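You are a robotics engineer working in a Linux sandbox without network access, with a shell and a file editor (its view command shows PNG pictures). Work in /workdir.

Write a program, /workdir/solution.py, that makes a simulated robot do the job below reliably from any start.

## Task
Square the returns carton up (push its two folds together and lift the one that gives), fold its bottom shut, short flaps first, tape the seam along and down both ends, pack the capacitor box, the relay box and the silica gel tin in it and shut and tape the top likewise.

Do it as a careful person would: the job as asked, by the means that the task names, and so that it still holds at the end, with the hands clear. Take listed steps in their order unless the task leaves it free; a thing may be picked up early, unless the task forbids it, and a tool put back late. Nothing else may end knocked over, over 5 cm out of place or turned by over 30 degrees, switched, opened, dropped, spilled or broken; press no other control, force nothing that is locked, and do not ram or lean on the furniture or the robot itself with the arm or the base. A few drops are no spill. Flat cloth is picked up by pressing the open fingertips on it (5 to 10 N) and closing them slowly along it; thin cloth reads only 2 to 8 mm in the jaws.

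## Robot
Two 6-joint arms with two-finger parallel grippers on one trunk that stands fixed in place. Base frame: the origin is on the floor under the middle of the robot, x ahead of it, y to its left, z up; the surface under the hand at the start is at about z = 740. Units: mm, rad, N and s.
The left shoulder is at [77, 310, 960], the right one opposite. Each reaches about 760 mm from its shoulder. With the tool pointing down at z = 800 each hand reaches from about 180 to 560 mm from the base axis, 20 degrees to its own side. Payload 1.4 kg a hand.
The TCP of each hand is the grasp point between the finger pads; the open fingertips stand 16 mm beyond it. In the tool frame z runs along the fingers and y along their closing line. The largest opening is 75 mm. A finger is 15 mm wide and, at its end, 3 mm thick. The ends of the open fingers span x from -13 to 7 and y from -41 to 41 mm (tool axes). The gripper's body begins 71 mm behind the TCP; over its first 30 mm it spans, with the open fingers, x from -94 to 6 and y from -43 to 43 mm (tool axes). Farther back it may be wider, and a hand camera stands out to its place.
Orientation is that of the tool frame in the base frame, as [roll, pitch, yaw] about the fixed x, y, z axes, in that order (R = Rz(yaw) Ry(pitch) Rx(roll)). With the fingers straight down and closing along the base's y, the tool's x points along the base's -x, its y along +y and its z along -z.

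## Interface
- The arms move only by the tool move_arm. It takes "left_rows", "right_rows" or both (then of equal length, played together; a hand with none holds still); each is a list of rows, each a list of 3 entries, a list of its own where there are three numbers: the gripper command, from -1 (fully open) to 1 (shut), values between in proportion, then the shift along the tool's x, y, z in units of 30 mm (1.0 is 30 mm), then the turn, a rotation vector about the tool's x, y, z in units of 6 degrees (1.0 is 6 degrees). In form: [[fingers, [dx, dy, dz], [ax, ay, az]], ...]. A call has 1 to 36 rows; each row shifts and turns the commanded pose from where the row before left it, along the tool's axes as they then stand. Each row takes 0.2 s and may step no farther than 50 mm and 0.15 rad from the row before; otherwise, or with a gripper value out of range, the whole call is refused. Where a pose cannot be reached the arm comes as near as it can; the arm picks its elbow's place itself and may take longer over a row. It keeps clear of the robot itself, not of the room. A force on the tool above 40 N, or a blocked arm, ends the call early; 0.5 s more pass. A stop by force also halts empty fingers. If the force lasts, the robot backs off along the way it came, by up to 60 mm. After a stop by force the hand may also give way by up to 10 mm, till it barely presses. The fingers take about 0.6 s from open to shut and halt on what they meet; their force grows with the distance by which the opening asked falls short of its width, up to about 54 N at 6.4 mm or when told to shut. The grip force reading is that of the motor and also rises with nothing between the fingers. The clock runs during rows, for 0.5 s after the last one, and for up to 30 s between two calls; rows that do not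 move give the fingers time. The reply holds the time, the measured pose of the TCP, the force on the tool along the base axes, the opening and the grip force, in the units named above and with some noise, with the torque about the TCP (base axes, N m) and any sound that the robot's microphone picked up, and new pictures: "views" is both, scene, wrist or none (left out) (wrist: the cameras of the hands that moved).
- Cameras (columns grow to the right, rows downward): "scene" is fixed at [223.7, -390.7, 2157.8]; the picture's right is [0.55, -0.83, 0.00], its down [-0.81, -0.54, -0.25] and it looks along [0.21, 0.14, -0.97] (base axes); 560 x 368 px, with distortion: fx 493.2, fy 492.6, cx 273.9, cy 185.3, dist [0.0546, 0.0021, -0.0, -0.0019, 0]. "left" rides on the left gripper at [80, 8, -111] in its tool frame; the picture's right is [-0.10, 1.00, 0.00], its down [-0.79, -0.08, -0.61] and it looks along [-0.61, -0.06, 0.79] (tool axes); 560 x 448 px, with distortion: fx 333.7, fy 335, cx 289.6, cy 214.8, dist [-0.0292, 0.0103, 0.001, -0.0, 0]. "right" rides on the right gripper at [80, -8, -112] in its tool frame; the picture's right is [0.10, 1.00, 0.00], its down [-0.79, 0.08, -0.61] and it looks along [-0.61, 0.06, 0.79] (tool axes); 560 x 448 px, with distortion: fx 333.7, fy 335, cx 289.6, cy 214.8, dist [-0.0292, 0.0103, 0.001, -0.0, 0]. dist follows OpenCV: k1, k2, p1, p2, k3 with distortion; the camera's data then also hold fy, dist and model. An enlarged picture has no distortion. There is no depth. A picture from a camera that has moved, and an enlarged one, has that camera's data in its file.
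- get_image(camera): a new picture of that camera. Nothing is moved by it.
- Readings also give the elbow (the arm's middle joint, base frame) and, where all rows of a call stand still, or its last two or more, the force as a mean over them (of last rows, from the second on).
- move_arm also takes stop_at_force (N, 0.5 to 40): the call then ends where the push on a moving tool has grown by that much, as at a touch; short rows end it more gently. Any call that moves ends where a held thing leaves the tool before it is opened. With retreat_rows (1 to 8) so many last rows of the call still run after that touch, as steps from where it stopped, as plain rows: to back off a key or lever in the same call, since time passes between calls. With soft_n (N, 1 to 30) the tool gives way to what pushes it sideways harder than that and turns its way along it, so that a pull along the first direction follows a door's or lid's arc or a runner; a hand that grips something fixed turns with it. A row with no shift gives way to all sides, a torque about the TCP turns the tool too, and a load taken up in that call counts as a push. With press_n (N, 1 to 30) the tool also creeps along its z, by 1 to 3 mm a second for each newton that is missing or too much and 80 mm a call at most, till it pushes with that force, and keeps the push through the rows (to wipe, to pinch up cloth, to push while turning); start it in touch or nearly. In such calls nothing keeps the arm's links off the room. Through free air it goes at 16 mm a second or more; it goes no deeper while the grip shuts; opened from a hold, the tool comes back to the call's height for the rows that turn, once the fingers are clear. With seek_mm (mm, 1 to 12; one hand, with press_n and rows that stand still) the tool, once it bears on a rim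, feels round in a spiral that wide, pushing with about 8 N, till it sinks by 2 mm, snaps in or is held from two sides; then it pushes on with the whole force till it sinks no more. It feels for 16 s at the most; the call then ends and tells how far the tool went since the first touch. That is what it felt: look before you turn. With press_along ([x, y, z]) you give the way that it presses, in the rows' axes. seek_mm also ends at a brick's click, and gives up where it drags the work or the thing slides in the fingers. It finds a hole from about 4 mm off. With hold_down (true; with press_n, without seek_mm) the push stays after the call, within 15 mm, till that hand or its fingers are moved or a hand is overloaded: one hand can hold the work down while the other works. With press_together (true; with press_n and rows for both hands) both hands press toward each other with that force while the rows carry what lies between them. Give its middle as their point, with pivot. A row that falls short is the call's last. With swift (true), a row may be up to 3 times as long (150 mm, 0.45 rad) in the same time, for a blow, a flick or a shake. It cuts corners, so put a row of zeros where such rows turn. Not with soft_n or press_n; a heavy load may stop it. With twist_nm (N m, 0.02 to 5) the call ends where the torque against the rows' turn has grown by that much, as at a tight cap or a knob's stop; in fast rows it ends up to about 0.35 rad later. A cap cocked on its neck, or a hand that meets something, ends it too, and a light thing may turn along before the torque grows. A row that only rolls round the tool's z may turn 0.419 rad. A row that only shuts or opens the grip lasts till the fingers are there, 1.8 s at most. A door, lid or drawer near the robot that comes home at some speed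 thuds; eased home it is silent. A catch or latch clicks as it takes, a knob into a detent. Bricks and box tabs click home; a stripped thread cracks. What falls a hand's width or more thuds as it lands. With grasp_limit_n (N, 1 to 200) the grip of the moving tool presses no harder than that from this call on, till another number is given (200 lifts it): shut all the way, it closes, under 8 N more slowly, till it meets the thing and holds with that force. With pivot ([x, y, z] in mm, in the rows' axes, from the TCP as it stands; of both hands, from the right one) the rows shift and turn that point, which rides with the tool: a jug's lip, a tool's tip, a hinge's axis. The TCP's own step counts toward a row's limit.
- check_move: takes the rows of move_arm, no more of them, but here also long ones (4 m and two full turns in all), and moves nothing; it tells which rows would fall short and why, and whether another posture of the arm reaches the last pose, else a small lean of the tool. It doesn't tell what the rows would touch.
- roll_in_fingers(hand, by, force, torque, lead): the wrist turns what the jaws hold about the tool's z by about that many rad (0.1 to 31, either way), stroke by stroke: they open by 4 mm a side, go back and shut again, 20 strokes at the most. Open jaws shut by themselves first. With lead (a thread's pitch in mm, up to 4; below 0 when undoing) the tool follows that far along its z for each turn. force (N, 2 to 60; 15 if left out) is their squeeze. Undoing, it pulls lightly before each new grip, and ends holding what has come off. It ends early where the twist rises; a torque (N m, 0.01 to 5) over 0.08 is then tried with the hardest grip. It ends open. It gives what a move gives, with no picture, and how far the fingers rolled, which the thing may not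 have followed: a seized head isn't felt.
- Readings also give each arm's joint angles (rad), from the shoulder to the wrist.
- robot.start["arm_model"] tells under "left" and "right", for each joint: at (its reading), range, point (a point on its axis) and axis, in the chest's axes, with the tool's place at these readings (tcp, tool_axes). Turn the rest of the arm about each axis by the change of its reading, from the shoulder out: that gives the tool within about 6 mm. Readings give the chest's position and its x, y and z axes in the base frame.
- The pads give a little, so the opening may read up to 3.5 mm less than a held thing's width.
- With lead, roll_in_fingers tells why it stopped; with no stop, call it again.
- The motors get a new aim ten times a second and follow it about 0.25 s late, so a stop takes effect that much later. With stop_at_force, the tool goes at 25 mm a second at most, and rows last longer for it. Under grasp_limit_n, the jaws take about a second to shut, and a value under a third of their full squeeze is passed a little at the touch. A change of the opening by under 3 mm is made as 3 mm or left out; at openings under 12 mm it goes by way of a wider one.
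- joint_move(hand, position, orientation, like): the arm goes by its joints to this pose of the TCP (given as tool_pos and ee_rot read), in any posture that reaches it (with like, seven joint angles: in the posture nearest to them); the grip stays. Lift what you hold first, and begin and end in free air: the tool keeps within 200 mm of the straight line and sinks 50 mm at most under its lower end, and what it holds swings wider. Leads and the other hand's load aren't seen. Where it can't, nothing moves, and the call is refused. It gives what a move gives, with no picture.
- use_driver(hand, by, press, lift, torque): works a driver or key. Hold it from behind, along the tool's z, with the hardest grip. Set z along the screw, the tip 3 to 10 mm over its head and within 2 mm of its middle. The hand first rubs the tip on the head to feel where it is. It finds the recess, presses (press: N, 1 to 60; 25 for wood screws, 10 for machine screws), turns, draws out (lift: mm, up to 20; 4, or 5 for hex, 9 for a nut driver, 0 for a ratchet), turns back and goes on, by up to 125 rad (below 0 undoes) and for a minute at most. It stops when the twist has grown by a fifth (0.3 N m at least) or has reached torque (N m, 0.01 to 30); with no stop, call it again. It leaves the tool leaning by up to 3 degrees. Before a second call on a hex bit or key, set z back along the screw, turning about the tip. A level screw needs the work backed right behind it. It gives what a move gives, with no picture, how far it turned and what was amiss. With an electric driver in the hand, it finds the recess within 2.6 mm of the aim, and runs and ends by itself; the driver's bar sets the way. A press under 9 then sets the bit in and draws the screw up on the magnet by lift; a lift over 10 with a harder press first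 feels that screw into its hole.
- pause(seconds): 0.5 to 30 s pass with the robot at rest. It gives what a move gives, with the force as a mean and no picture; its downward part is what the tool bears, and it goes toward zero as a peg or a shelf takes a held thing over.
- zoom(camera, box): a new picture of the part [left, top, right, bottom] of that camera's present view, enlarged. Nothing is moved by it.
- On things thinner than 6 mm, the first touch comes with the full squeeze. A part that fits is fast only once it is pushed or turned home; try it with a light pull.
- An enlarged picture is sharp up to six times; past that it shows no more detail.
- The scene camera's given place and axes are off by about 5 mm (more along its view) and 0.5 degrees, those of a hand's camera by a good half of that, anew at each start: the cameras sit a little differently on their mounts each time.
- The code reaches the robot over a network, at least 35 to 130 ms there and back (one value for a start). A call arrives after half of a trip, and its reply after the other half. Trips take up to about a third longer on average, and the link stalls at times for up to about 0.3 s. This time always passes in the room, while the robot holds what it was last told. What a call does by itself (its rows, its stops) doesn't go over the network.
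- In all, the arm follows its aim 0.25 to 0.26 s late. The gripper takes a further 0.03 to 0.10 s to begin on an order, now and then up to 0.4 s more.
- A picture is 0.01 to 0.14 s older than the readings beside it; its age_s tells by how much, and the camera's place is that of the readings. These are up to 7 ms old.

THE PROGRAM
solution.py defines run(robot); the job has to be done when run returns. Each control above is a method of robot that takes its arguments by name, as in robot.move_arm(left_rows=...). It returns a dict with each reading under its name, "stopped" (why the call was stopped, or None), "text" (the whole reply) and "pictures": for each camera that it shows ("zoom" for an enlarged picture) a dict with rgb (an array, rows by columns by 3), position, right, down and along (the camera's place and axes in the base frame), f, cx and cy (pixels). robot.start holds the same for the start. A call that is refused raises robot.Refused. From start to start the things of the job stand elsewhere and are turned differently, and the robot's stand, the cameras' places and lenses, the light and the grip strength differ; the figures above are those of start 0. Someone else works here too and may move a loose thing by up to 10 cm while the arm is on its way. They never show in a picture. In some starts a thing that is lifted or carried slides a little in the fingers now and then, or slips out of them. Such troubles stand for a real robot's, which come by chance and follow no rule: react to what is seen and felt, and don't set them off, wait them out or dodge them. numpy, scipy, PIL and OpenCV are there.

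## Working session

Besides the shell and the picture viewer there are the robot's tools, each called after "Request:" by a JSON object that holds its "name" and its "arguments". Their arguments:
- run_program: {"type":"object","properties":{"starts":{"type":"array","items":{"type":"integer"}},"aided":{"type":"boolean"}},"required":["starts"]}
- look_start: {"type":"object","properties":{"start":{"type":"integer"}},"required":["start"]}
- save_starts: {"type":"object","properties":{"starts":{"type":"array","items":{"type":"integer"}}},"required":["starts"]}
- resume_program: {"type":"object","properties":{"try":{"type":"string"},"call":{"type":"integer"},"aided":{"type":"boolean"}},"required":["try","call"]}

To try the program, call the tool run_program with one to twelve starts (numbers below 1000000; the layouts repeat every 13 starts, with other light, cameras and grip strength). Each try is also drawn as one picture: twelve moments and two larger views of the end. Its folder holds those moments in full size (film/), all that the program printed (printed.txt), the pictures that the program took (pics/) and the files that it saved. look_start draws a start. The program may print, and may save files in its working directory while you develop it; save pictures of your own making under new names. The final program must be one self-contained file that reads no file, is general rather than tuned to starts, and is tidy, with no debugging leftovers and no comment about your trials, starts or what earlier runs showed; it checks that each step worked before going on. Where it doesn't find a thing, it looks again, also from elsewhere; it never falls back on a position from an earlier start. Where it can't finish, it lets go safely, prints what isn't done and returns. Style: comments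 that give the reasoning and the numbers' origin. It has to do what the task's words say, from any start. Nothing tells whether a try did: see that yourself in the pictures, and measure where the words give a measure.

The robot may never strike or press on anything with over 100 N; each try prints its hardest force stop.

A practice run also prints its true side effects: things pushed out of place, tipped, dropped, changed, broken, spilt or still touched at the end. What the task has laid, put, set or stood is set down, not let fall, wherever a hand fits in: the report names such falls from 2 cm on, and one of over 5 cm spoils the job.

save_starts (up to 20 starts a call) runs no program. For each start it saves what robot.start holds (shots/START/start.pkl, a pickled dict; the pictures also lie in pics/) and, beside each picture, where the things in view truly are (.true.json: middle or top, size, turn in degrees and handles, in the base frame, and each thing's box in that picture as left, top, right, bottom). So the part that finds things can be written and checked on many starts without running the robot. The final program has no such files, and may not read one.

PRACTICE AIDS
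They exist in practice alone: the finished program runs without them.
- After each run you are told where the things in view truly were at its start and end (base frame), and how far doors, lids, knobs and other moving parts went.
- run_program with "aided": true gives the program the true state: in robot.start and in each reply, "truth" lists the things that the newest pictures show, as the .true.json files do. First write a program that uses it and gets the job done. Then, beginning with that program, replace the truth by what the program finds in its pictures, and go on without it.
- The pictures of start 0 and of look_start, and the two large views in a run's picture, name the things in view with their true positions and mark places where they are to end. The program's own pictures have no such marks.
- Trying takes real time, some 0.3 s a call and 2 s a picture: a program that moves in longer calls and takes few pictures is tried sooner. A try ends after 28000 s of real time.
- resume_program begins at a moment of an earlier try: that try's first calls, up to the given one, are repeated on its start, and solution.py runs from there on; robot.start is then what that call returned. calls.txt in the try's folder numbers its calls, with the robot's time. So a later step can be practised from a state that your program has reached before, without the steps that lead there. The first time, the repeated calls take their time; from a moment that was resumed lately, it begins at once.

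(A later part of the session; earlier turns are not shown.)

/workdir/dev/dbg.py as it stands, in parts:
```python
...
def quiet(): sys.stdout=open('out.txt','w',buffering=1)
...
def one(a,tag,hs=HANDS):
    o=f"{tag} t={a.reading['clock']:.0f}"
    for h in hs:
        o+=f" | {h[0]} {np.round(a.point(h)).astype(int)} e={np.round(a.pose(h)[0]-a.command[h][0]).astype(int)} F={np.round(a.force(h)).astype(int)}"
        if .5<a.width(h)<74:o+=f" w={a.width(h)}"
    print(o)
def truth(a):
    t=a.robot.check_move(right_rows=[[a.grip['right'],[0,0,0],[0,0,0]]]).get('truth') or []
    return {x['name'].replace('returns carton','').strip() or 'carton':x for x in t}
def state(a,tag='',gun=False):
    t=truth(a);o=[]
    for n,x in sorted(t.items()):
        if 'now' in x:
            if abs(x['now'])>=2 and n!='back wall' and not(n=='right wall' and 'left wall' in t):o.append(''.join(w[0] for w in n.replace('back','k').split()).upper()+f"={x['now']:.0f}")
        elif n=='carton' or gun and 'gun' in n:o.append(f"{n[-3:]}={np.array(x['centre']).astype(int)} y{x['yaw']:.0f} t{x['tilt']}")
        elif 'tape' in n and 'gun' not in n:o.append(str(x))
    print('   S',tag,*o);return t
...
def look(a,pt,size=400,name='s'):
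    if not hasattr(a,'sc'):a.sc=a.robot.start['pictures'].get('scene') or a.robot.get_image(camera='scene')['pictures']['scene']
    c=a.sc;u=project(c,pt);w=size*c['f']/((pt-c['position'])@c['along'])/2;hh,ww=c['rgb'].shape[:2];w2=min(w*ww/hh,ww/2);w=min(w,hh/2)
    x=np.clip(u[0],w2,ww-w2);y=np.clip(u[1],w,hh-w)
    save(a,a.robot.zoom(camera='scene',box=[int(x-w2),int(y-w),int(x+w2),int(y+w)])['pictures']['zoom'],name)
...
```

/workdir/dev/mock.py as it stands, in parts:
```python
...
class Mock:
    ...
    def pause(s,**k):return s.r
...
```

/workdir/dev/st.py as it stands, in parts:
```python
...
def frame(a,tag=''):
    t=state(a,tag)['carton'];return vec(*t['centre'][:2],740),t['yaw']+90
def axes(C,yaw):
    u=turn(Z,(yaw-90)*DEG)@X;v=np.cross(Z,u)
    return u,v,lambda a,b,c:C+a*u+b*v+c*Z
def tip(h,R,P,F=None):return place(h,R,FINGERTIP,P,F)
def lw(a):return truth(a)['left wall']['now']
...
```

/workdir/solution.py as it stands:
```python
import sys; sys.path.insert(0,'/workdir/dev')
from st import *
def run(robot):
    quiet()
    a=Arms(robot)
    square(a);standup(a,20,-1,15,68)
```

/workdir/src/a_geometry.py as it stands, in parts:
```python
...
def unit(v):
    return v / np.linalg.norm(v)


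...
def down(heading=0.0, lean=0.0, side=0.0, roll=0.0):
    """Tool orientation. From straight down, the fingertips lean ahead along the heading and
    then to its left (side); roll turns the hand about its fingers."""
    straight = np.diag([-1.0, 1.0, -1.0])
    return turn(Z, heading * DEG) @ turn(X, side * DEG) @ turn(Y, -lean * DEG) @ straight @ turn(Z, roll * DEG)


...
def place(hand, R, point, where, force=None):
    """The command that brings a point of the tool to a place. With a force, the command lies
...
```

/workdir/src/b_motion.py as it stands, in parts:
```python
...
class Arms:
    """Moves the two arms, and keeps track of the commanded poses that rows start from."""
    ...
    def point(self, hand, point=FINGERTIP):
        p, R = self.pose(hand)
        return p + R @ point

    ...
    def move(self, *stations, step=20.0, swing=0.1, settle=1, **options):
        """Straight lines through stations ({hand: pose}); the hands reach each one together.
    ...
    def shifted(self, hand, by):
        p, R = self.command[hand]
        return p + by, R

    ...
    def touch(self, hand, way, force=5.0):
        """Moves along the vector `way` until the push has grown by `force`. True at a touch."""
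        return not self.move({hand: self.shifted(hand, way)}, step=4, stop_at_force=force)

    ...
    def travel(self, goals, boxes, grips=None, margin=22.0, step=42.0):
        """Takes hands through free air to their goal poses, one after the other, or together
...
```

```bash
cd /workdir; cat src/b_motion.py; cat dev/dbg.py; cat dev/st.py
```

```text
# ----------------------------------------------------------------------------- motion
class Trouble(Exception):
    """A step did not work out."""


class Arms:
    """Moves the two arms, and keeps track of the commanded poses that rows start from."""

    def __init__(self, robot):
        self.robot = robot
        self.reading = robot.start
        self.command = {h: self.pose(h) for h in HANDS}
        self.grip = {h: float(np.clip(1 - self.width(h) / 37.5, -1, 1)) for h in HANDS}
        self.load = {h: np.zeros((0, 4)) for h in HANDS}  # balls of what a hand carries
        self.random = np.random.default_rng(0)

    def pose(self, hand):
        R = Rotation.from_euler("xyz", self.reading[hand + "_ee_rot"]).as_matrix()
        return vec(*self.reading[hand + "_tool_pos"]), R

    def point(self, hand, point=FINGERTIP):
        p, R = self.pose(hand)
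        return p + R @ point

    def force(self, hand):
        return vec(*self.reading[hand + "_wrist_force"])

    def width(self, hand):
        return self.reading[hand + "_grip_width"]

    def joints(self, hand):
        return inverse(hand, *self.command[hand])[0]

    def balls(self, hand, q=None, grip=None):
        tool = np.vstack([hand_balls(hand, self.grip[hand] if grip is None else grip), self.load[hand]])
        return arm_balls(hand, self.joints(hand) if q is None else q, tool)

    def play(self, paths, settle=1, **options):
        """Runs paths (hand: one pose a row) together. Returns whether they ran to their end."""
        count = max(len(path) for path in paths.values()) + settle
        paths = {h: list(path) + [path[-1]] * (count - len(path)) for h, path in paths.items()}
        for first in range(0, count, 36):
            rows = {}
            for hand, path in paths.items():
                rows[hand + "_rows"] = []
                for p, R in path[first:first + 36]:
                    p0, R0 = self.command[hand]
                    rows[hand + "_rows"].append([self.grip[hand], (R0.T @ (p - p0) / 30).tolist(),
                                                 (rotvec(R0.T @ R) / (6 * DEG)).tolist()])
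                    self.command[hand] = p, R
            self.reading = self.robot.move_arm(**rows, **options)
            if self.reading["stopped"] or "out of reach" in self.reading["text"]:
                for hand in paths:
                    self.command[hand] = self.pose(hand)
                return False
        return True

    def straight(self, hand, poses, step, swing):
        path, (p0, R0) = [], self.command[hand]
        for p, R in poses:
            w = rotvec(R0.T @ R)
            n = max(1, int(np.ceil(max(np.linalg.norm(p - p0) / step, np.linalg.norm(w) / swing))))
            path += [(p0 + (p - p0) * i / n, R0 @ Rotation.from_rotvec(w * i / n).as_matrix())
                     for i in range(1, n + 1)]
            p0, R0 = p, R
        return path

    def move(self, *stations, step=20.0, swing=0.1, settle=1, **options):
        """Straight lines through stations ({hand: pose}); the hands reach each one together.
        step (mm) and swing (rad) are the most that a row of 0.2 s covers."""
        start, paths = dict(self.command), {h: [] for h in stations[0]}
        for station in stations:
            n = max(len(self.straight(h, [pose], step, swing)) for h, pose in station.items())
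            for hand, (p, R) in station.items():
                p0, R0 = self.command[hand]
                w = rotvec(R0.T @ R)
                paths[hand] += [(p0 + (p - p0) * i / n, R0 @ Rotation.from_rotvec(w * i / n).as_matrix())
                                for i in range(1, n + 1)]
                self.command[hand] = p, R
        self.command = start
        return self.play(paths, settle, **options)

    def shifted(self, hand, by):
        p, R = self.command[hand]
        return p + by, R

    def fingers(self, grips, rows=3, **options):
        self.grip.update(grips)
        self.play({h: [self.command[h]] for h in grips}, rows - 1, **options)

    def touch(self, hand, way, force=5.0):
        """Moves along the vector `way` until the push has grown by `force`. True at a touch."""
        return not self.move({hand: self.shifted(hand, way)}, step=4, stop_at_force=force)

    def room(self, hand, p, R, boxes, grip=None, other=None):
        """How comfortable poses are, in mm: the least of the clearance (the fingertips, which
        are to touch things, aside) and the reach margin, with 0.01 rad counted as 1 mm."""
        q, spare = inverse(hand, p, R)
        balls = self.balls(hand, q, grip)
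        room = np.minimum(np.delete(box_gaps(balls, boxes + FIXED), FINGERTIP_BALLS, -1).min(-1), 100 * spare)
        return room if other is None else np.minimum(room, ball_gap(balls, other) - 10)

    def best_turn(self, hand, turns, places, boxes, point=FINGERTIP, grip=None, other=None, enough=20.0):
        """Of the orientations `turns`, the one with most room at all the places of a tool
        point. Among those with enough room, the earlier in the list is preferred."""
        R = np.broadcast_to(np.array(turns)[:, None], (len(turns), len(places), 3, 3))
        room = self.room(hand, np.array(places) - R @ point, R, boxes, grip, other).min(1)
        best = np.argmax(np.minimum(room, enough))
        return turns[best], room[best]

    def route(self, hand, goal, boxes, grip, margin):
        """Joint angles of a way to `goal` that keeps clear of the boxes and the other arm:
        direct if it can be, else by a two-tree random search, then shortened."""
        start, other = self.joints(hand), self.balls(HANDS[hand == "left"])

        def clearance(q):
            balls = self.balls(hand, q, grip)
            return np.minimum(box_gaps(balls, boxes + FIXED).min(-1), ball_gap(balls, other) - 10)

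        ends = [(forward(hand, q)[0], clearance(q) - 2) for q in (start, goal)]

        def free(a, b):
            q = np.linspace(a, b, 2 + int(np.abs(b - a).max() / 0.035))
            p = forward(hand, q)[0]
            # Near its ends the way may be as tight as those ends are.
            need = np.min([c + 0.2 * np.linalg.norm(p - e, axis=1) for e, c in ends], 0)
            return bool((clearance(q) >= np.minimum(need, margin)).all())

        trees = [[(start, None)], [(goal, None)]]
        way = [start, goal] if free(start, goal) else None
        for trial in range(1500):
            if way:
                break
            tree, far = trees[trial % 2], trees[1 - trial % 2]
            middle = start + (goal - start) * self.random.random()
            aim = np.clip(middle + self.random.normal(size=6) * vec(0.3, 0.4, 0.5, 0.6, 0.5, 0.5) * (1 + trial / 500),
                          LOW + 0.1, HIGH - vec(0.1, 0.1, 0.5, 0.1, 0.2, 0.1))
            aim[2], aim[4] = max(aim[2], 0.45), max(aim[4], -1.33)
            near = min(tree, key=lambda node: np.abs(node[0] - aim).sum())
            aim = near[0] + (aim - near[0]) * min(1.0, self.random.uniform(0.1, 0.7) / np.abs(aim - near[0]).max())
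            if not free(near[0], aim):
                continue
            tree.append((aim, near))
            meet = min(far, key=lambda node: np.abs(node[0] - aim).sum())
            if free(aim, meet[0]):
                halves = []
                for node in (tree[-1], meet):
                    halves.append([])
                    while node:
                        halves[-1].append(node[0])
                        node = node[1]
                way = (halves[0][::-1] + halves[1])[::-1 if trial % 2 else 1]
        if not way:
            raise Trouble("no clear way for the %s arm" % hand)
        for _ in range(30 if len(way) > 2 else 0):
            i, j = sorted(self.random.choice(len(way) - 1, 2, replace=False))
            a = way[i] + (way[i + 1] - way[i]) * self.random.random()
            b = way[j] + (way[j + 1] - way[j]) * self.random.random()
            if free(a, b):
                way = way[:i + 1] + [a, b] + way[j + 1:]
        return way

    def travel(self, goals, boxes, grips=None, margin=22.0, step=42.0):
        """Takes hands through free air to their goal poses, one after the other, or together
        where their ways allow it. The grips change on the way."""
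        grips, start, ways = grips or {}, dict(self.command), {}
        for hand, (p, R) in goals.items():
            q, spare = inverse(hand, p, R)
            if spare < 0:
                raise Trouble("a pose is out of the %s arm's reach" % hand)
            widest = min(self.grip[hand], grips.get(hand, 1))
            way = self.route(hand, q, boxes, widest, margin)
            fine = np.vstack([np.linspace(a, b, 2 + int(np.abs(b - a).max() / 0.004)) for a, b in zip(way, way[1:])])
            ps, Rs = forward(hand, fine)[:2]
            length = np.maximum(np.linalg.norm(np.diff(ps, axis=0), axis=1) / step,
                                np.linalg.norm(rotvec(np.swapaxes(Rs[:-1], 1, 2) @ Rs[1:]), axis=1) / 0.125)
            length = np.r_[0, np.cumsum(length)]
            marks = np.linspace(0, length[-1], 2 + int(length[-1]))[1:]
            ways[hand] = np.vstack([fine[np.searchsorted(length, marks[:-1])], q])
            self.command[hand] = p, R
        self.command = start
        count = max(len(q) for q in ways.values())
        both = [self.balls(h, q[np.minimum(np.arange(count), len(q) - 1)], -1) for h, q in ways.items()]
        together = len(both) == 2 and ball_gap(*both).min() > 40
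        for group in [list(ways)] if together else [[h] for h in ways]:
            self.grip.update({h: g for h, g in grips.items() if h in group})
            if not self.play({h: list(zip(*forward(h, ways[h])[:2])) for h in group}):
                raise Trouble("an arm was stopped on its way")
# development harness: loads the parts of the program and adds logging
import sys,glob,pickle,os
for _f in sorted(glob.glob('/workdir/src/*.py')):
    exec(compile(open(_f).read(),_f,'exec'),globals())
np.set_printoptions(precision=1,suppress=True,linewidth=170)
from lib import project,ray as _ray,onz
_play=Arms.play
WORLD=[]
def _logged(s,paths,settle=1,**k):
    for h,v in paths.items():
        q,m=inverse(h,np.array([a for a,b in v]),np.array([b for a,b in v]))
        if m.min()<.02:print('WARN reach',h,round(m.min(),2),q[m.argmin()]/DEG)
        d=box_gaps(s.balls(h,q),FIXED+WORLD);d[:,[0,1,2,3,10,11,12,13]]=99
        if d.min()<0 and 'stop_at_force' not in k:print('WARN hits',h,round(d.min()),'ball',np.unravel_index(d.argmin(),d.shape)[1],'row',np.unravel_index(d.argmin(),d.shape)[0],'of',len(v))
    n=max(len(v) for v in paths.values())
    B=[s.balls(h,np.array([inverse(h,*paths[h][min(i,len(paths[h])-1)])[0] if h in paths else s.joints(h) for i in range(n)])) for h in HANDS]
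    if ball_gap(*B).min()<3:print('WARN arms',round(ball_gap(*B).min()))
    ok=_play(s,paths,settle,**k)
    ex=[l for l in s.reading['text'].split('\n') if l and not l.startswith(('clock','left_','right_','chest')) and 'allow a turn' not in l and 'as was asked' not in l]
    if ex:print('   |',*[e[:170] for e in ex])
    pickle.dump((dict(s.command),dict(s.grip),{k:v for k,v in s.reading.items() if k not in('pictures','truth')}),open('log.pkl','ab'))
    return ok
Arms.play=_logged
def quiet(): sys.stdout=open('out.txt','w',buffering=1)
def resumed(robot,run):
    a=Arms(robot);f=open(glob.glob(f'/workdir/runs/{run:03d}_*' if isinstance(run,int) else f'/workdir/runs/{run}')[0]+'/log.pkl','rb')
    try:
        while True:
            x=pickle.load(f);c,r=x[0],x[-1];g=x[1] if len(x)==3 else {h:1 for h in HANDS}
            if r['clock']<=robot.start['clock']+.3:a.command,a.grip=c,g
    except EOFError:pass
    return a
def one(a,tag,hs=HANDS):
    o=f"{tag} t={a.reading['clock']:.0f}"
    for h in hs:
        o+=f" | {h[0]} {np.round(a.point(h)).astype(int)} e={np.round(a.pose(h)[0]-a.command[h][0]).astype(int)} F={np.round(a.force(h)).astype(int)}"
        if .5<a.width(h)<74:o+=f" w={a.width(h)}"
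    print(o)
def truth(a):
    t=a.robot.check_move(right_rows=[[a.grip['right'],[0,0,0],[0,0,0]]]).get('truth') or []
    return {x['name'].replace('returns carton','').strip() or 'carton':x for x in t}
def state(a,tag='',gun=False):
    t=truth(a);o=[]
    for n,x in sorted(t.items()):
        if 'now' in x:
            if abs(x['now'])>=2 and n!='back wall' and not(n=='right wall' and 'left wall' in t):o.append(''.join(w[0] for w in n.replace('back','k').split()).upper()+f"={x['now']:.0f}")
        elif n=='carton' or gun and 'gun' in n:o.append(f"{n[-3:]}={np.array(x['centre']).astype(int)} y{x['yaw']:.0f} t{x['tilt']}")
        elif 'tape' in n and 'gun' not in n:o.append(str(x))
    print('   S',tag,*o);return t
_n=[0]
def save(a,p,name):
    _n[0]+=1;f=f'v{_n[0]:02d}_{name}';cv2.imwrite(f+'.png',p['rgb'][:,:,::-1]);pickle.dump((p,{k:v for k,v in a.reading.items() if k!='pictures'}),open(f+'.pkl','wb'))
def look(a,pt,size=400,name='s'):
    if not hasattr(a,'sc'):a.sc=a.robot.start['pictures'].get('scene') or a.robot.get_image(camera='scene')['pictures']['scene']
    c=a.sc;u=project(c,pt);w=size*c['f']/((pt-c['position'])@c['along'])/2;hh,ww=c['rgb'].shape[:2];w2=min(w*ww/hh,ww/2);w=min(w,hh/2)
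    x=np.clip(u[0],w2,ww-w2);y=np.clip(u[1],w,hh-w)
    save(a,a.robot.zoom(camera='scene',box=[int(x-w2),int(y-w),int(x+w2),int(y+w)])['pictures']['zoom'],name)
def wrist(a,h,name='w'): save(a,a.robot.get_image(camera=h)['pictures'][h],name)
def sleeve(O,M,th=90,bot=(0,0,0,0),top=(0,0,0,0)):
    import geo
    return [b[:3] for b in geo.carton(O,M,th,bot,top)]
from dbg import *
def frame(a,tag=''):
    t=state(a,tag)['carton'];return vec(*t['centre'][:2],740),t['yaw']+90
def axes(C,yaw):
    u=turn(Z,(yaw-90)*DEG)@X;v=np.cross(Z,u)
    return u,v,lambda a,b,c:C+a*u+b*v+c*Z
def tip(h,R,P,F=None):return place(h,R,FINGERTIP,P,F)
def lw(a):return truth(a)['left wall']['now']
def square(a,top=60):
    C,yaw=frame(a);u,v,P=axes(C,yaw)
    RL=down(yaw,5,-33);RR=down(yaw,10,-12);PT=vec(-3,5,6)
    flat=[box(P(85,0,7),(410,272,14),np.c_[u,v,Z])]
    a.travel({'left':tip('left',RL,P(-134,0,30)),'right':tip('right',RR,P(305,0,30))},flat,{'left':1,'right':1})
    z={}
    for h in HANDS:a.touch(h,-45*Z);z[h]=a.point(h)[2]-740
    L=lambda f:tip('left',RL,P(-123,0,z['left']+1),f*u-(4+.3*f)*Z)
    def Rr(z,f,sd=-12):
        d=unit(vec(410,z));return place('right',down(yaw,10,sd),PT,P(290,0,z),-f*(d[0]*u+d[1]*Z))
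    z0=z['right']+10
    a.move({'left':L(0),'right':Rr(z0,0)},{'left':L(4),'right':Rr(z0,7)},step=4)
    for f in (13,17,21,26,31):
        a.move({'left':L(f*.8),'right':Rr(z0+12,f)},step=6,settle=2);one(a,f)
        if lw(a)>4:break
    else: raise SystemExit
    C,yaw=frame(a);u,v,P=axes(C,yaw)
    def arc(t,f):
        c=vec(117+167*np.cos(t*DEG),3+167*np.sin(t*DEG));d=unit(c-vec(-120,0));c=c+d*3
        return place('right',down(yaw,np.interp(t,(10,90),(10,32)),-15),PT,P(c[0],0,c[1]),-f*(d[0]*u+d[1]*Z))
    a.move({'left':L(10),'right':arc(14,12)},{'left':L(0),'right':arc(13,0)},step=12);one(a,'eased');state(a)
    t0=a.point('left');ul=(t0-C)@u
    a.move(*[{'left':tip('left',RL,P(ul+du,0,z['left']+dz))} for du,dz in((-3,1),(-3,14),(9,14))],step=8)
    L2=lambda f,N:tip('left',RL,P(ul+9,0,z['left']+8),f*u-N*Z)
    a.move({'left':L2(0,6)},step=4);one(a,'reseat');state(a)
    S=((14,8),(20,7),(30,6),(45,5),(60,4),(75,3),(90,2),(96,1))
    for lo,hi in((13,47),(49,97)):
        a.move(*[{'left':L2(f*.5 if t<80 else 0,np.interp(t,(30,80),(6,0))),'right':arc(t,f)} for t in range(lo,hi,3) for f in [np.interp(t,*zip(*S))]],step=12);one(a,'arc');state(a)
    a.move({'left':tip('left',RL,P(-150,0,z['left']+10))},{'left':tip('left',RL,P(-165,0,40))},step=12)
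    if 10!=lw(a)<75:state(a);raise SystemExit
    C,yaw=frame(a);u,v,P=axes(C,yaw);M=np.c_[u,v,Z];W=sleeve(C,M)
    R,m=a.best_turn('left',[down(yaw+hd,ln) for ln in(20,30,40,50) for hd in(-60,-75,-45,-90,-30)],[P(-85,10,170),P(-85,10,200)],W,other=a.balls('right'));print('! roof',m)
    a.travel({'left':tip('left',R,P(-85,10,195))},W)
    a.touch('left',-40*Z,3);one(a,'roof');a.move({'left':a.shifted('left',-2*Z)});one(a,'roof');state(a)
    a.move({'right':a.shifted('right',25*u+15*Z)});state(a,'right off')
def flapR(yaw,inc,hd,sgn):
    u,v,P=axes(vec(0,0,0),yaw);d=v*np.cos(inc*DEG)-Z*np.sin(inc*DEG)
    z=d*np.cos(hd*DEG)-u*np.sin(hd*DEG);y=sgn*np.cross(u,d);return np.c_[np.cross(y,z),y,z]
def standup(a,hd=0,sgn=-1,inc0=25,inc1=70):
    C,yaw=frame(a);u,v,P=axes(C,yaw);M=np.c_[u,v,Z];h='right'
    W=sleeve(C,M);n=170;uu=0;R=flapR(yaw,inc0,hd,sgn)
    a.travel({h:(P(uu,-168,n+12),R)},W,{h:-.2})
    a.move({h:(P(uu,-122,n+5),R)},step=10);one(a,'in',[h]);state(a)
    a.fingers({h:1},4,grasp_limit_n=25);one(a,'pinch',[h]);state(a);wrist(a,h)
    if not 1<a.width(h)<8 and a.width(h)<74:raise SystemExit
    a.move({'left':a.shifted('left',30*Z-30*u)});state(a,'left off')
    a.travel({'left':(vec(330,330,930),down(0,20))},W)
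    for ph in (20,35,50,65,80,90):
        z=260*np.sin(ph*DEG)+n*np.cos(ph*DEG)
        a.move({h:(P(uu,-122+ph*1.7,z),flapR(yaw,np.interp(ph,(10,70),(inc0,inc1)),hd,sgn))},step=15);one(a,ph,[h]);state(a)
        if ph in(50,90):look(a,P(0,0,100),550)
    a.fingers({h:0},4);state(a,'open')
    a.move({h:a.shifted(h,-40*a.command[h][1][:,2])});state(a,'off')
    look(a,P(0,0,150),500)
```

Request:
{"name": "run_program", "arguments": {"starts": [6], "aided": true}}

```text
start 6: the program ran to its end; ended at 33 s after 24 calls; force stops 0; side effects: none; picture: runs/032_start6/film.png
truly, at the start (base frame, mm): returns carton middle [491.0, -7.0, 742.0], turned -85.0 degrees; capacitor box middle [599.0, 328.0, 769.0], turned -21.0 degrees; returns carton inside top [446.0, -11.0, 828.0], turned -85.0 degrees; relay box middle [494.0, 263.0, 766.0], turned -79.0 degrees; silica gel tin middle [611.0, 190.0, 769.0], turned -178.0 degrees; returns carton front bottom flap middle [397.0, -15.0, 742.0], turned to 0.0 degrees (shut 90.0, open 0.0); returns carton left bottom flap middle [398.0, 21.0, 749.0], turned to 0.0 degrees (shut 90.0, open 0.0); returns carton back bottom flap middle [412.0, -184.0, 752.0], turned to 0.0 degrees (shut 90.0, open 0.0); returns carton left wall middle [488.0, 28.0, 749.0], turned to 2.0 degrees (shut 90.0, open 0.0); returns carton back wall middle [505.0, -176.0, 752.0], turned to 178.0 degrees (shut 90.0, open 0.0); returns carton left top flap middle [578.0, 36.0, 749.0], turned to 0.0 degrees (shut 90.0, open 0.0); returns carton front top flap middle [584.0, 1.0, 742.0], turned to 0.0 degrees (shut 90.0, open 0.0); returns board middle [492.0, 263.0, 744.0], turned -79.0 degrees; returns carton back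 top flap middle [599.0, -168.0, 752.0], turned to 0.0 degrees (shut 90.0, open 0.0)
truly, at the end (base frame, mm): returns carton middle [487.0, 1.0, 742.0], turned -85.0 degrees; capacitor box middle [599.0, 328.0, 769.0], turned -21.0 degrees; returns carton inside top [442.0, -2.0, 828.0], turned -85.0 degrees; relay box middle [494.0, 263.0, 766.0], turned -79.0 degrees; silica gel tin middle [611.0, 190.0, 769.0], turned -178.0 degrees; returns board middle [492.0, 263.0, 744.0], turned -79.0 degrees; returns carton left wall middle [484.0, 36.0, 749.0], turned to 2.0 degrees (shut 90.0, open 0.0); returns carton back wall middle [501.0, -168.0, 752.0], turned to 178.0 degrees (shut 90.0, open 0.0); returns carton left bottom flap middle [394.0, 29.0, 749.0], turned to 0.0 degrees (shut 90.0, open 0.0); returns carton left top flap middle [573.0, 44.0, 749.0], turned to 0.1 degrees (shut 90.0, open 0.0); returns carton back bottom flap middle [408.0, -176.0, 751.0], turned to 0.1 degrees (shut 90.0, open 0.0); returns carton back top flap middle [595.0, -160.0, 751.0], turned to 0.1 degrees (shut 90.0, open 0.0); returns carton front bottom flap middle [393.0, -7.0, 742.0], turned to 0.1 degrees (shut 90.0, open 0.0); returns carton front top flap middle [580.0, 10.0, 742.0], turned to 0.1 degrees (shut 90.0, open 0.0); leaflet middle [861.0, -127.0, 873.0], turned -102.0 degrees; red tape gun middle [496.0, -468.0, 769.0], turned -12.0 degrees
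truly, parts that move: returns carton front bottom flap turns from 90 (shut) to 0 (open) degrees: 0 at the start, 0 to 0.1 on the way, 0.1 at the end; returns carton left bottom flap turns from 90 (shut) to 0 (open) degrees: 0 at the start, 0 to 0 on the way, 0 at the end; returns carton back bottom flap turns from 90 (shut) to 0 (open) degrees: 0 at the start, 0 to 0.1 on the way, 0.1 at the end; returns carton left wall turns from 90 (shut) to 0 (open) degrees: 2 at the start, 2 to 4.6 on the way, 2 at the end; returns carton back wall turns from 90 (shut) to 0 (open) degrees: 178 at the start, 175.4 to 178 on the way, 178 at the end; returns carton left top flap turns from 90 (shut) to 0 (open) degrees: 0 at the start, 0 to 0.1 on the way, 0.1 at the end; returns carton front top flap turns from 90 (shut) to 0 (open) degrees: 0 at the start, 0 to 0.1 on the way, 0.1 at the end; returns carton back top flap turns from 90 (shut) to 0 (open) degrees: 0 at the start, 0 to 0.1 on the way, 0.1 at the end
```

```bash
cd /workdir; cat runs/032_start6/out.txt; cat dev/mock.py; cat dev/mont.py
```

```text
   S  ton=[491  -7 742] y-85 t0 LW=2
13 t=13 | l [477 122 741] e=[ 1 21 -5] F=[ 2 15 12] | r [ 518 -280  752] e=[  3 -23  -1] F=[-2 -8  0]
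17 t=15 | l [476 120 742] e=[ 2 25 -8] F=[-2 16  9] | r [ 517 -280  752] e=[  4 -36  -1] F=[  2 -12   0]
21 t=17 | l [476 119 742] e=[  4  30 -11] F=[ 1 20 12] | r [ 516 -279  751] e=[  5 -48  -2] F=[  4 -16   0]
   S  ton=[488   4 742] y-85 t0 LW=5
eased t=19 | l [477 128 741] e=[ 1 -5  4] F=[0 1 3] | r [ 515 -284  772] e=[ 0  0 -1] F=[-3 -2  1]
   S  ton=[487   6 742] y-85 t0 LW=2
reseat t=23 | l [477 123 747] e=[ 0 -4  6] F=[-2  2  7] | r [ 515 -284  772] e=[ 0  0 -1] F=[-1  0  0]
   S  ton=[487   6 742] y-85 t0 LW=2
arc t=26 | l [476 117 749] e=[ 0 -1  2] F=[-2  2  3] | r [ 510 -221  851] e=[ 0  0 -1] F=[2 0 1]
   S  ton=[487   2 742] y-85 t0 LW=2
arc t=30 | l [478 120 750] e=[0 1 0] F=[1 0 0] | r [ 501 -106  902] e=[-2 -1  0] F=[-2 -1  0]
   S  ton=[487   1 742] y-85 t0 LW=2
   S  ton=[487   1 742] y-85 t0 LW=2
import sys,pickle,os,glob,importlib.util
sys.path.insert(0,'/workdir/dev')
import lib
from lib import *
class Mock:
    """kinematic stand-in: catches reach and collision warnings before a real try"""
    def __init__(s,start,run=None,clock=None):
        s.start=pickle.load(open(f'/workdir/shots/{start}/start.pkl','rb'))
        import json
        s.truth=json.load(open(f'/workdir/shots/{start}/pics/000_scene.true.json'))
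        if isinstance(s.truth,dict):s.truth=s.truth['things']
        for t in s.truth:
            if t['name'].endswith('left wall'):t['now']=10
        if run:
            f=open(glob.glob(f'/workdir/runs/{run:03d}_*')[0]+'/log.pkl','rb')
            try:
                while True:
                    r=pickle.load(f)[-1]
                    if r['clock']<=clock+.3:s.start.update(r)
            except EOFError:pass
        s.r={k:v for k,v in s.start.items() if k!='pictures'};s.r['text']='';s.r['stopped']=None
    def move_arm(s,**k):
        r=dict(s.r)
        for h in H:
            p=A(*r[h+'_tool_pos']);R=Ro.from_euler('xyz',r[h+'_ee_rot']).as_matrix()
            rows=k.get(h+'_rows',[])
            if 'stop_at_force' in k:rows=rows[:len(rows)//2]
            for g,d,a in rows:
                assert np.linalg.norm(d)*30<=50 and np.linalg.norm(a)*6*D<=.15,(d,a)
                p=p+R@A(*d)*30;R=R@Ro.from_rotvec(A(*a)*6*D).as_matrix()
            r[h+'_tool_pos']=p;r[h+'_ee_rot']=Ro.from_matrix(R).as_euler('xyz')
        r['clock']+=.5+.2*max(len(k.get(h+'_rows',[])) for h in H);s.r=r;return r
    def check_move(s,**k):return {'truth':s.truth,'text':''}
    def pause(s,**k):return s.r
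    def get_image(s,camera):return {'pictures':{camera:s.start['pictures'][camera]}}
    def zoom(s,camera,box):return {'pictures':{'zoom':s.start['pictures'][camera]}}
    def joint_move(s,hand,position,orientation,**k):
        s.r=dict(s.r);s.r[hand+'_tool_pos']=position;s.r[hand+'_ee_rot']=orientation;return s.r
if __name__=='__main__':
    os.makedirs('/tmp/mock',exist_ok=True);os.chdir('/tmp/mock')
    sp=importlib.util.spec_from_file_location('sol','/workdir/solution.py');m=importlib.util.module_from_spec(sp);sp.loader.exec_module(m)
    a=sys.argv[1:]
    try:m.run(Mock(int(a[0]),*([int(a[1]),float(a[2])] if len(a)>1 else [])))
    finally:
        sys.stdout=sys.__stdout__;L=open('out.txt').read().split('\n');last=''
        for l in L:
            if l.startswith(('WARN','COLL','!')):print(l.replace('np.float64','')[:120],'  after',last[:20])
            elif not l.startswith('   S'):last=l
        print('mock end',L[-3][:30] if len(L)>2 else '')
import sys,glob,cv2,numpy as np,os
# mont.py run pattern cols [scale]
run=sorted(glob.glob(f'/workdir/runs/{int(sys.argv[1]):03d}_*')) if sys.argv[1].isdigit() else [sys.argv[1]]
pats=sys.argv[2].split(',') if len(sys.argv)>2 else ['v*.png']
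cols=int(sys.argv[3]) if len(sys.argv)>3 else 3
sc=float(sys.argv[4]) if len(sys.argv)>4 else 1
fs=[f for r in run for p in pats for f in sorted(glob.glob(r+'/'+p)) if f.endswith(('.png','.jpg'))]
ims=[cv2.imread(f) for f in fs]
W=int(560*sc);ims=[cv2.resize(i,(W,int(i.shape[0]*W/i.shape[1])),interpolation=cv2.INTER_AREA if sc<1 else cv2.INTER_CUBIC) for i in ims]
for i,f in zip(ims,fs):
    cv2.putText(i,os.path.basename(f)[:-4],(3,14),0,.5,(0,0,0),3);cv2.putText(i,os.path.basename(f)[:-4],(3,14),0,.5,(0,255,255),1)
rows=[]
for i in range(0,len(ims),cols):
    r=ims[i:i+cols];h=max(a.shape[0] for a in r);o=np.zeros((h,W*cols,3),np.uint8)
    for j,a in enumerate(r):o[:a.shape[0],j*W:(j+1)*W]=a
    rows.append(o)
cv2.imwrite('/tmp/a.png',np.vstack(rows));print(len(ims),'pics')
```

View /workdir/runs/032_start6/film.png

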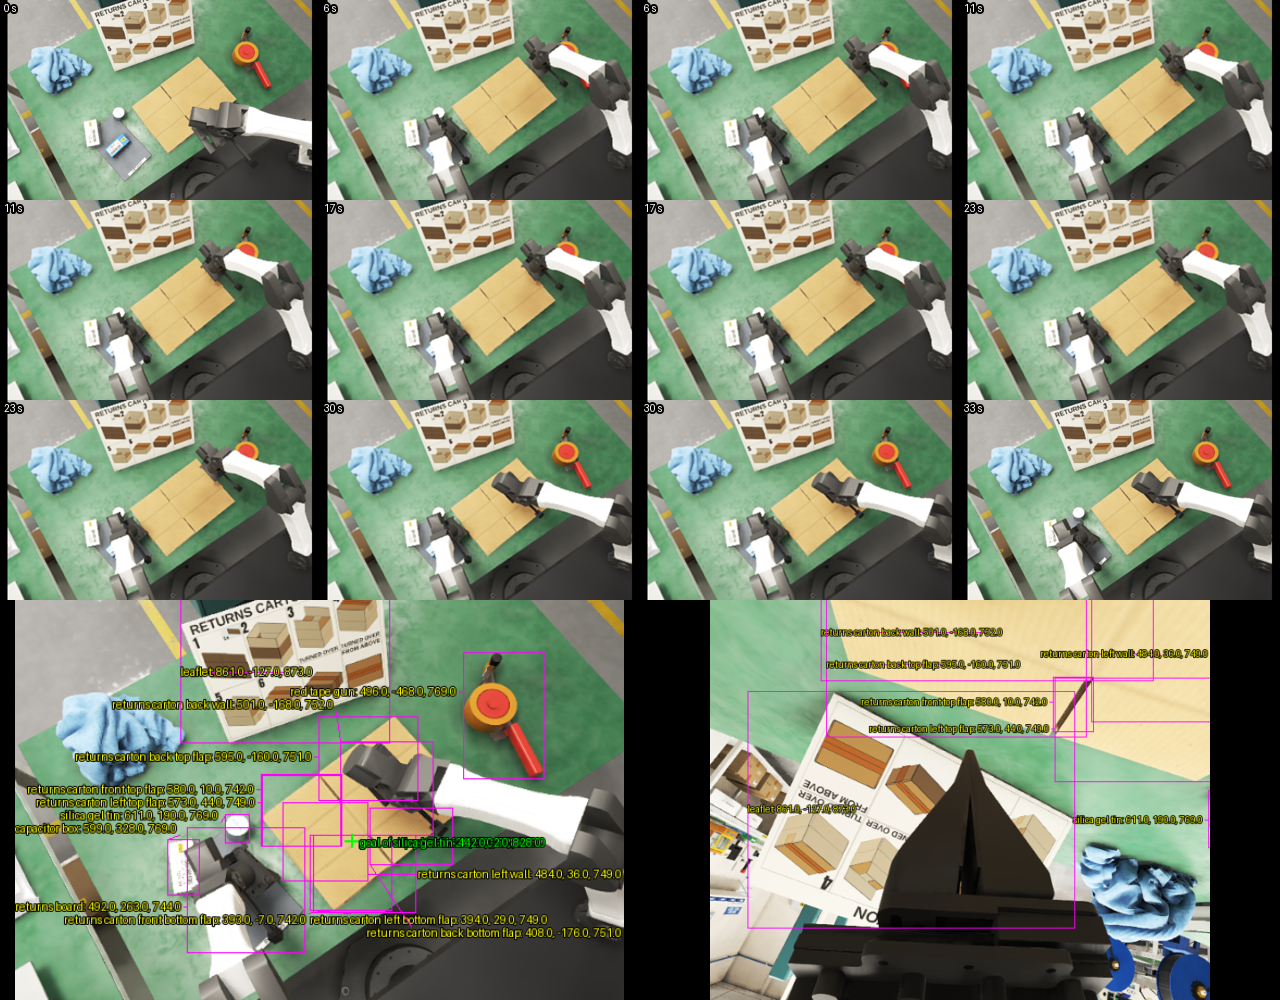

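```bash
cd /workdir; cat > dev/sq.py <<'E'
from dbg import *
from st import frame,axes,tip,lw,flapR
def pop(a,sideR=-12,fs=(13,17,21,26,31)):
    C,yaw=frame(a);u,v,P=axes(C,yaw)
    RL=down(yaw,5,-33);RR=down(yaw,10,sideR);PT=vec(-3,5,6)
    flat=[box(P(85,0,7),(410,272,14),np.c_[u,v,Z])]
    a.travel({'left':tip('left',RL,P(-134,0,30)),'right':tip('right',RR,P(305,0,30))},flat,{'left':1,'right':1})
    z={}
    for h in HANDS:a.touch(h,-45*Z);z[h]=a.point(h)[2]-740
    print('z',z)
    L=lambda f:tip('left',RL,P(-123,0,z['left']+1),f*u-(4+.3*f)*Z)
    def Rr(z,f):
        d=unit(vec(410,z));return place('right',RR,PT,P(290,0,z),-f*(d[0]*u+d[1]*Z))
    z0=z['right']+10
    a.move({'left':L(0),'right':Rr(z0,0)},{'left':L(4),'right':Rr(z0,7)},{'left':L(10),'right':Rr(z0,13)},step=5)
    for f,dz in zip(fs,(6,12,16,20,24)):
        a.move({'left':L(f*.8),'right':Rr(z0+dz,f)},step=4,settle=2);one(a,f);t=truth(a);print('  ',t['left wall']['now'],t['carton']['tilt'],t['carton']['centre'])
        if t['left wall']['now']>5.5:break
    else: raise SystemExit
    C,yaw=frame(a);u,v,P=axes(C,yaw)
    def arc(t,f):
        c=vec(117+167*np.cos(t*DEG),3+167*np.sin(t*DEG));d=unit(c-vec(-120,0));c=c+d*3
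        return place('right',down(yaw,np.interp(t,(10,90),(10,32)),np.interp(t,(10,60),(sideR,-15))),PT,P(c[0],0,c[1]),-f*(d[0]*u+d[1]*Z))
    S=((8,f),(12,15),(20,9),(30,7),(45,5),(60,4),(75,3),(90,3),(120,3))
    for ts in(np.arange(9,21,1.5),range(22,60,3),range(61,92,3),range(94,104,3),range(106,116,3)):
        a.move(*[{'left':L(f*.7),'right':arc(t,f)} for t in ts for f in [np.interp(t,*zip(*S))]],step=12);one(a,f'arc{ts[-1]}');state(a)
        if 10!=lw(a)<8:raise SystemExit
    look(a,P(0,0,100),500)
    a.move({'right':a.shifted('right',40*Z)},step=5);state(a,'off');a.robot.pause(seconds=1);state(a,'off')
E
cat > solution.py <<'E'
import sys; sys.path.insert(0,'/workdir/dev')
from sq import *
def run(robot):
    quiet()
    a=Arms(robot)
    k=int(robot.start['pictures']['scene']['f']*10)%2
    print('variant',k)
    pop(a,(-12,12)[k])
E
python3 dev/mock.py 6
```

```text
mock end    S off ton=[491  -7 742] y-8
```

```bash
cd /workdir; cat >> dev/dbg.py <<'E'
def variant():
    # the n-th try since dev/var was emptied
    if os.getcwd()=='/tmp/mock':return int(os.environ.get('V',0))
    for k in range(99):
        try:os.mkdir(f'/workdir/dev/var/{k}');print('variant',k,os.getcwd());return k
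        except FileExistsError:pass
E
mkdir -p dev/var; cat > solution.py <<'E'
import sys; sys.path.insert(0,'/workdir/dev')
from sq import *
def run(robot):
    quiet()
    a=Arms(robot)
    pop(a,(-12,12)[variant()%2])
E
V=1 python3 dev/mock.py 6
```

```text
mock end    S off ton=[491  -7 742] y-8
```

Request:
{"name": "run_program", "arguments": {"starts": [6,19], "aided": true}}

```text
start 6: the program ran to its end; ended at 40 s after 36 calls; force stops 0; side effects: w carton back is still touched; picture: runs/033_start6/film.png
truly, at the start (base frame, mm): returns carton middle [491.0, -7.0, 742.0], turned -85.0 degrees; capacitor box middle [599.0, 328.0, 769.0], turned -21.0 degrees; returns carton inside top [446.0, -11.0, 828.0], turned -85.0 degrees; relay box middle [494.0, 263.0, 766.0], turned -79.0 degrees; silica gel tin middle [611.0, 190.0, 769.0], turned -178.0 degrees; returns carton front bottom flap middle [397.0, -15.0, 742.0], turned to 0.0 degrees (shut 90.0, open 0.0); returns carton left bottom flap middle [398.0, 21.0, 749.0], turned to 0.0 degrees (shut 90.0, open 0.0); returns carton back bottom flap middle [412.0, -184.0, 752.0], turned to 0.0 degrees (shut 90.0, open 0.0); returns carton left wall middle [488.0, 28.0, 749.0], turned to 2.0 degrees (shut 90.0, open 0.0); returns carton back wall middle [505.0, -176.0, 752.0], turned to 178.0 degrees (shut 90.0, open 0.0); returns carton left top flap middle [578.0, 36.0, 749.0], turned to 0.0 degrees (shut 90.0, open 0.0); returns carton front top flap middle [584.0, 1.0, 742.0], turned to 0.0 degrees (shut 90.0, open 0.0); returns board middle [492.0, 263.0, 744.0], turned -79.0 degrees; returns carton back top flap middle [599.0, -168.0, 752.0], turned to 0.0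 degrees (shut 90.0, open 0.0)
truly, at the end (base frame, mm): returns carton middle [490.0, -15.0, 742.0], turned -84.0 degrees; capacitor box middle [599.0, 328.0, 769.0], turned -21.0 degrees; relay box middle [494.0, 263.0, 766.0], turned -79.0 degrees; silica gel tin middle [611.0, 190.0, 769.0], turned -178.0 degrees; returns carton left wall middle [476.0, 125.0, 826.0], turned to 102.7 degrees (shut 90.0, open 0.0); returns carton back wall middle [486.0, 22.0, 911.0], turned to 77.3 degrees (shut 90.0, open 0.0); returns carton left bottom flap middle [387.0, 116.0, 826.0], turned to 0.0 degrees (shut 90.0, open 0.0); returns carton back bottom flap middle [393.0, 13.0, 911.0], turned to 0.0 degrees (shut 90.0, open 0.0); returns carton back top flap middle [580.0, 31.0, 911.0], turned to -0.3 degrees (shut 90.0, open 0.0); returns carton left top flap middle [566.0, 132.0, 826.0], turned to 1.4 degrees (shut 90.0, open 0.0); returns carton right wall middle [500.0, -118.0, 827.0], turned to 102.7 degrees (shut 90.0, open 0.0); returns board middle [492.0, 263.0, 744.0], turned -79.0 degrees; returns carton right bottom flap middle [410.0, -127.0, 827.0], turned to -0.0 degrees (shut 90.0, open 0.0); returns carton right top flap middle [589.0, -109.0, 827.0], turned to -0.0 degrees (shut 90.0, open 0.0); returns carton front bottom flap middle [396.0, -24.0, 742.0], turned to 0.9 degrees (shut 90.0, open 0.0); returns carton front top flap middle [583.0, -6.0, 742.0], turned to 0.4 degrees (shut 90.0, open 0.0)
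truly, parts that move: returns carton front bottom flap turns from 90 (shut) to 0 (open) degrees: 0 at the start, 0 to 0.9 on the way, 0.9 at the end; returns carton left bottom flap turns from 90 (shut) to 0 (open) degrees: 0 at the start, 0 to 0 on the way, 0 at the end; returns carton back bottom flap turns from 90 (shut) to 0 (open) degrees: 0 at the start, 0 to 0 on the way, 0 at the end; returns carton left wall turns from 90 (shut) to 0 (open) degrees: 2 at the start, 2 to 121.5 on the way, 102.7 at the end; returns carton back wall turns from 90 (shut) to 0 (open) degrees: 178 at the start, 58.5 to 178 on the way, 77.3 at the end; returns carton left top flap turns from 90 (shut) to 0 (open) degrees: 0 at the start, 0 to 4 on the way, 1.4 at the end; returns carton front top flap turns from 90 (shut) to 0 (open) degrees: 0 at the start, 0 to 0.4 on the way, 0.4 at the end; returns carton back top flap turns from 90 (shut) to 0 (open) degrees: 0 at the start, -0.3 to 0 on the way, -0.3 at the end

start 19: the program ran to its end; ended at 33 s after 32 calls; force stops 0; side effects: w carton right is still touched; w carton left is still touched; w carton left top is still touched; picture: runs/033_start19/film.png
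truly, at the start (base frame, mm): returns carton middle [491.0, -7.0, 742.0], turned -85.0 degrees; capacitor box middle [599.0, 328.0, 769.0], turned -21.0 degrees; returns carton inside top [446.0, -10.0, 828.0], turned -85.0 degrees; relay box middle [494.0, 263.0, 766.0], turned -79.0 degrees; silica gel tin middle [611.0, 191.0, 769.0], turned -178.0 degrees; returns carton back bottom flap middle [412.0, -184.0, 752.0], turned to 0.0 degrees (shut 90.0, open 0.0); returns carton front bottom flap middle [397.0, -15.0, 742.0], turned to 0.0 degrees (shut 90.0, open 0.0); returns carton left bottom flap middle [398.0, 21.0, 749.0], turned to 0.0 degrees (shut 90.0, open 0.0); returns board middle [492.0, 263.0, 744.0], turned -79.0 degrees; returns carton back wall middle [505.0, -176.0, 752.0], turned to 178.0 degrees (shut 90.0, open 0.0); returns carton left wall middle [488.0, 28.0, 749.0], turned to 2.0 degrees (shut 90.0, open 0.0); returns carton back top flap middle [599.0, -168.0, 752.0], turned to 0.0 degrees (shut 90.0, open 0.0); returns carton front top flap middle [584.0, 1.0, 742.0], turned to 0.0 degrees (shut 90.0, open 0.0); returns carton left top flap middle [578.0, 36.0, 749.0], turned to 0.0 degrees (shut 90.0, open 0.0)
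truly, at the end (base frame, mm): returns carton middle [487.0, -22.0, 761.0], turned -87.0 degrees; capacitor box middle [599.0, 328.0, 769.0], turned -21.0 degrees; returns carton inside top [442.0, -19.0, 847.0], turned -87.0 degrees; relay box middle [494.0, 263.0, 766.0], turned -79.0 degrees; silica gel tin middle [611.0, 191.0, 769.0], turned -178.0 degrees; returns carton left wall middle [477.0, 140.0, 830.0], turned to 115.1 degrees (shut 90.0, open 0.0); returns carton right wall middle [491.0, -102.0, 845.0], turned to 115.1 degrees (shut 90.0, open 0.0); returns carton left bottom flap middle [387.0, 135.0, 829.0], turned to 0.0 degrees (shut 90.0, open 0.0); returns carton left top flap middle [567.0, 144.0, 831.0], turned to 1.6 degrees (shut 90.0, open 0.0); returns carton back wall middle [481.0, 59.0, 914.0], turned to 64.9 degrees (shut 90.0, open 0.0); returns board middle [492.0, 263.0, 744.0], turned -79.0 degrees; returns carton right bottom flap middle [402.0, -108.0, 845.0], turned to -0.0 degrees (shut 90.0, open 0.0); returns carton right top flap middle [581.0, -97.0, 845.0], turned to -0.0 degrees (shut 90.0, open 0.0); returns carton back bottom flap middle [388.0, 54.0, 914.0], turned to 0.0 degrees (shut 90.0, open 0.0); returns carton back top flap middle [575.0, 65.0, 914.0], turned to 0.0 degrees (shut 90.0, open 0.0); returns carton front bottom flap middle [393.0, -27.0, 761.0], turned to 0.2 degrees (shut 90.0, open 0.0)
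truly, parts that move: returns carton back bottom flap turns from 90 (shut) to 0 (open) degrees: 0 at the start, 0 to 0 on the way, 0 at the end; returns carton front bottom flap turns from 90 (shut) to 0 (open) degrees: 0 at the start, 0 to 0.2 on the way, 0.2 at the end; returns carton left bottom flap turns from 90 (shut) to 0 (open) degrees: 0 at the start, 0 to 0 on the way, 0 at the end; returns carton back wall turns from 90 (shut) to 0 (open) degrees: 178 at the start, 58.3 to 178 on the way, 64.9 at the end; returns carton left wall turns from 90 (shut) to 0 (open) degrees: 2 at the start, 2 to 121.7 on the way, 115.1 at the end; returns carton back top flap turns from 90 (shut) to 0 (open) degrees: 0 at the start, 0 to 0 on the way, 0 at the end; returns carton front top flap turns from 90 (shut) to 0 (open) degrees: 0 at the start, 0 to 0.1 on the way, 0.1 at the end; returns carton left top flap turns from 90 (shut) to 0 (open) degrees: 0 at the start, 0 to 1.6 on the way, 1.6 at the end
```

```bash
cd /workdir; cat runs/033_*/out.txt
```

```text
variant 0 /workdir/runs/033_start19
   S  ton=[491  -7 742] y-85 t0 LW=2
z {'left': np.float64(2.389805140171916), 'right': np.float64(3.9001717268258744)}
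13 t=12 | l [477 119 742] e=[ 2 18 -5] F=[ 1 12  9] | r [ 519 -283  746] e=[  4 -26  -1] F=[ 4 -8 -1]
   2.0 0 [490.0, 3.0, 742.0]
17 t=14 | l [477 118 742] e=[ 3 23 -9] F=[-2 15  8] | r [ 519 -282  753] e=[  6 -38   0] F=[  4 -14  -1]
   2.0 1 [490.0, 3.0, 744.0]
21 t=16 | l [476 117 742] e=[  4  28 -12] F=[ 1 18 10] | r [ 520 -280  757] e=[  8 -49  -1] F=[  2 -17   0]
   6.6 0 [490.0, 3.0, 742.0]
   S  ton=[490   3 742] y-85 t0 LW=7
arc19.5 t=19 | l [475 128 741] e=[-1 10 -2] F=[-3  8  8] | r [ 516 -271  787] e=[  2 -23   1] F=[ 4 -8  0]
   S  ton=[487  11 746] y-85 t2 LW=12
arc58 t=22 | l [475 129 741] e=[-2  4  1] F=[-1  6  5] | r [ 510 -213  876] e=[  0 -15   2] F=[ 2 -5  2]
   S  ton=[486  10 742] y-85 t0 LW=52
arc91 t=25 | l [475 129 741] e=[-2  3  2] F=[1 5 7] | r [ 504 -136  913] e=[  1 -24  11] F=[-4 -6 12]
   S  ton=[487   9 743] y-85 t0 LW=80
arc103 t=27 | l [475 129 741] e=[-3  3  2] F=[0 5 6] | r [501 -86 899] e=[ 1 -9  2] F=[-2 -4  1]
   S  ton=[489   1 744] y-85 t1 LW=103
arc115 t=29 | l [475 129 741] e=[-2  3  2] F=[-2  3  4] | r [492 -60 885] e=[ -4 -16  -1] F=[-3 -8 -1]
   S  ton=[486 -21 749] y-87 t3 LW=122
   S off ton=[487 -22 761] y-87 t3 LW=115
   S off ton=[487 -22 761] y-87 t3 LW=115
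variant 1 /workdir/runs/033_start6
   S  ton=[491  -7 742] y-85 t0 LW=2
z {'left': np.float64(1.992952560290405), 'right': np.float64(2.2791313376736753)}
13 t=14 | l [477 122 741] e=[ 1 21 -5] F=[ 0 15 11] | r [ 519 -279  748] e=[  6 -24  -8] F=[ 2 -7 -1]
   2.0 0 [492.0, 7.0, 743.0]
17 t=15 | l [477 121 742] e=[ 2 26 -8] F=[-2 19 11] | r [ 520 -277  754] e=[  9 -34 -12] F=[  3 -11  -2]
   2.0 1 [492.0, 7.0, 745.0]
21 t=17 | l [476 120 742] e=[  4  31 -11] F=[ 0 21 14] | r [ 523 -275  760] e=[ 13 -44 -15] F=[  0 -15   0]
   2.0 2 [493.0, 7.0, 746.0]
26 t=19 | l [476 119 742] e=[  5  38 -16] F=[-1 25 16] | r [ 524 -273  764] e=[ 18 -56 -21] F=[  0 -20   1]
   2.3 2 [493.0, 7.0, 747.0]
31 t=22 | l [475 117 742] e=[  6  43 -20] F=[-1 26 12] | r [ 526 -270  768] e=[ 23 -67 -27] F=[  4 -23   1]
   9.6 0 [493.0, 6.0, 742.0]
   S  ton=[493   6 742] y-83 t0 LW=10
arc19.5 t=25 | l [472 131 741] e=[-4 10 -1] F=[0 6 7] | r [ 531 -265  787] e=[  7 -23  -5] F=[ 4 -7  0]
   S  ton=[490  14 746] y-82 t2 LW=11
arc58 t=28 | l [472 132 741] e=[-4  4  2] F=[0 4 7] | r [ 521 -210  877] e=[  1 -16   2] F=[ 4 -3  4]
   S  ton=[489  14 742] y-83 t0 LW=50
arc91 t=32 | l [472 132 741] e=[-4  3  2] F=[-4  4  5] | r [ 512 -136  914] e=[  1 -27  12] F=[-4 -7 12]
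   S  ton=[490  13 743] y-83 t0 LW=78
arc103 t=33 | l [472 132 741] e=[-4  2  3] F=[0 6 7] | r [506 -86 901] e=[  0 -13   4] F=[ 1 -3  3]
   S  ton=[491   9 743] y-82 t1 LTF=3 LW=100
arc115 t=35 | l [472 132 741] e=[-4  2  3] F=[0 5 5] | r [496 -58 885] e=[ -5 -16  -1] F=[-1 -5  1]
   S  ton=[491 -18 748] y-84 t3 LTF=4 LW=122
   S off ton=[490 -15 742] y-84 t0 LW=103
   S off ton=[490 -15 742] y-84 t0 LW=103
```

```bash
cd /workdir; tail -8 runs/033_start6/calls.txt | cut -c1-100; python3 dev/mont.py 33 'v*.png' 2 1.1
```

```text
29 35.2 s move_arm
30 35.3 s check_move
31 35.4 s check_move
32 35.5 s zoom
33 37.9 s move_arm
34 38.0 s check_move
35 39.6 s pause
36 39.6 s check_move
2 pics
```

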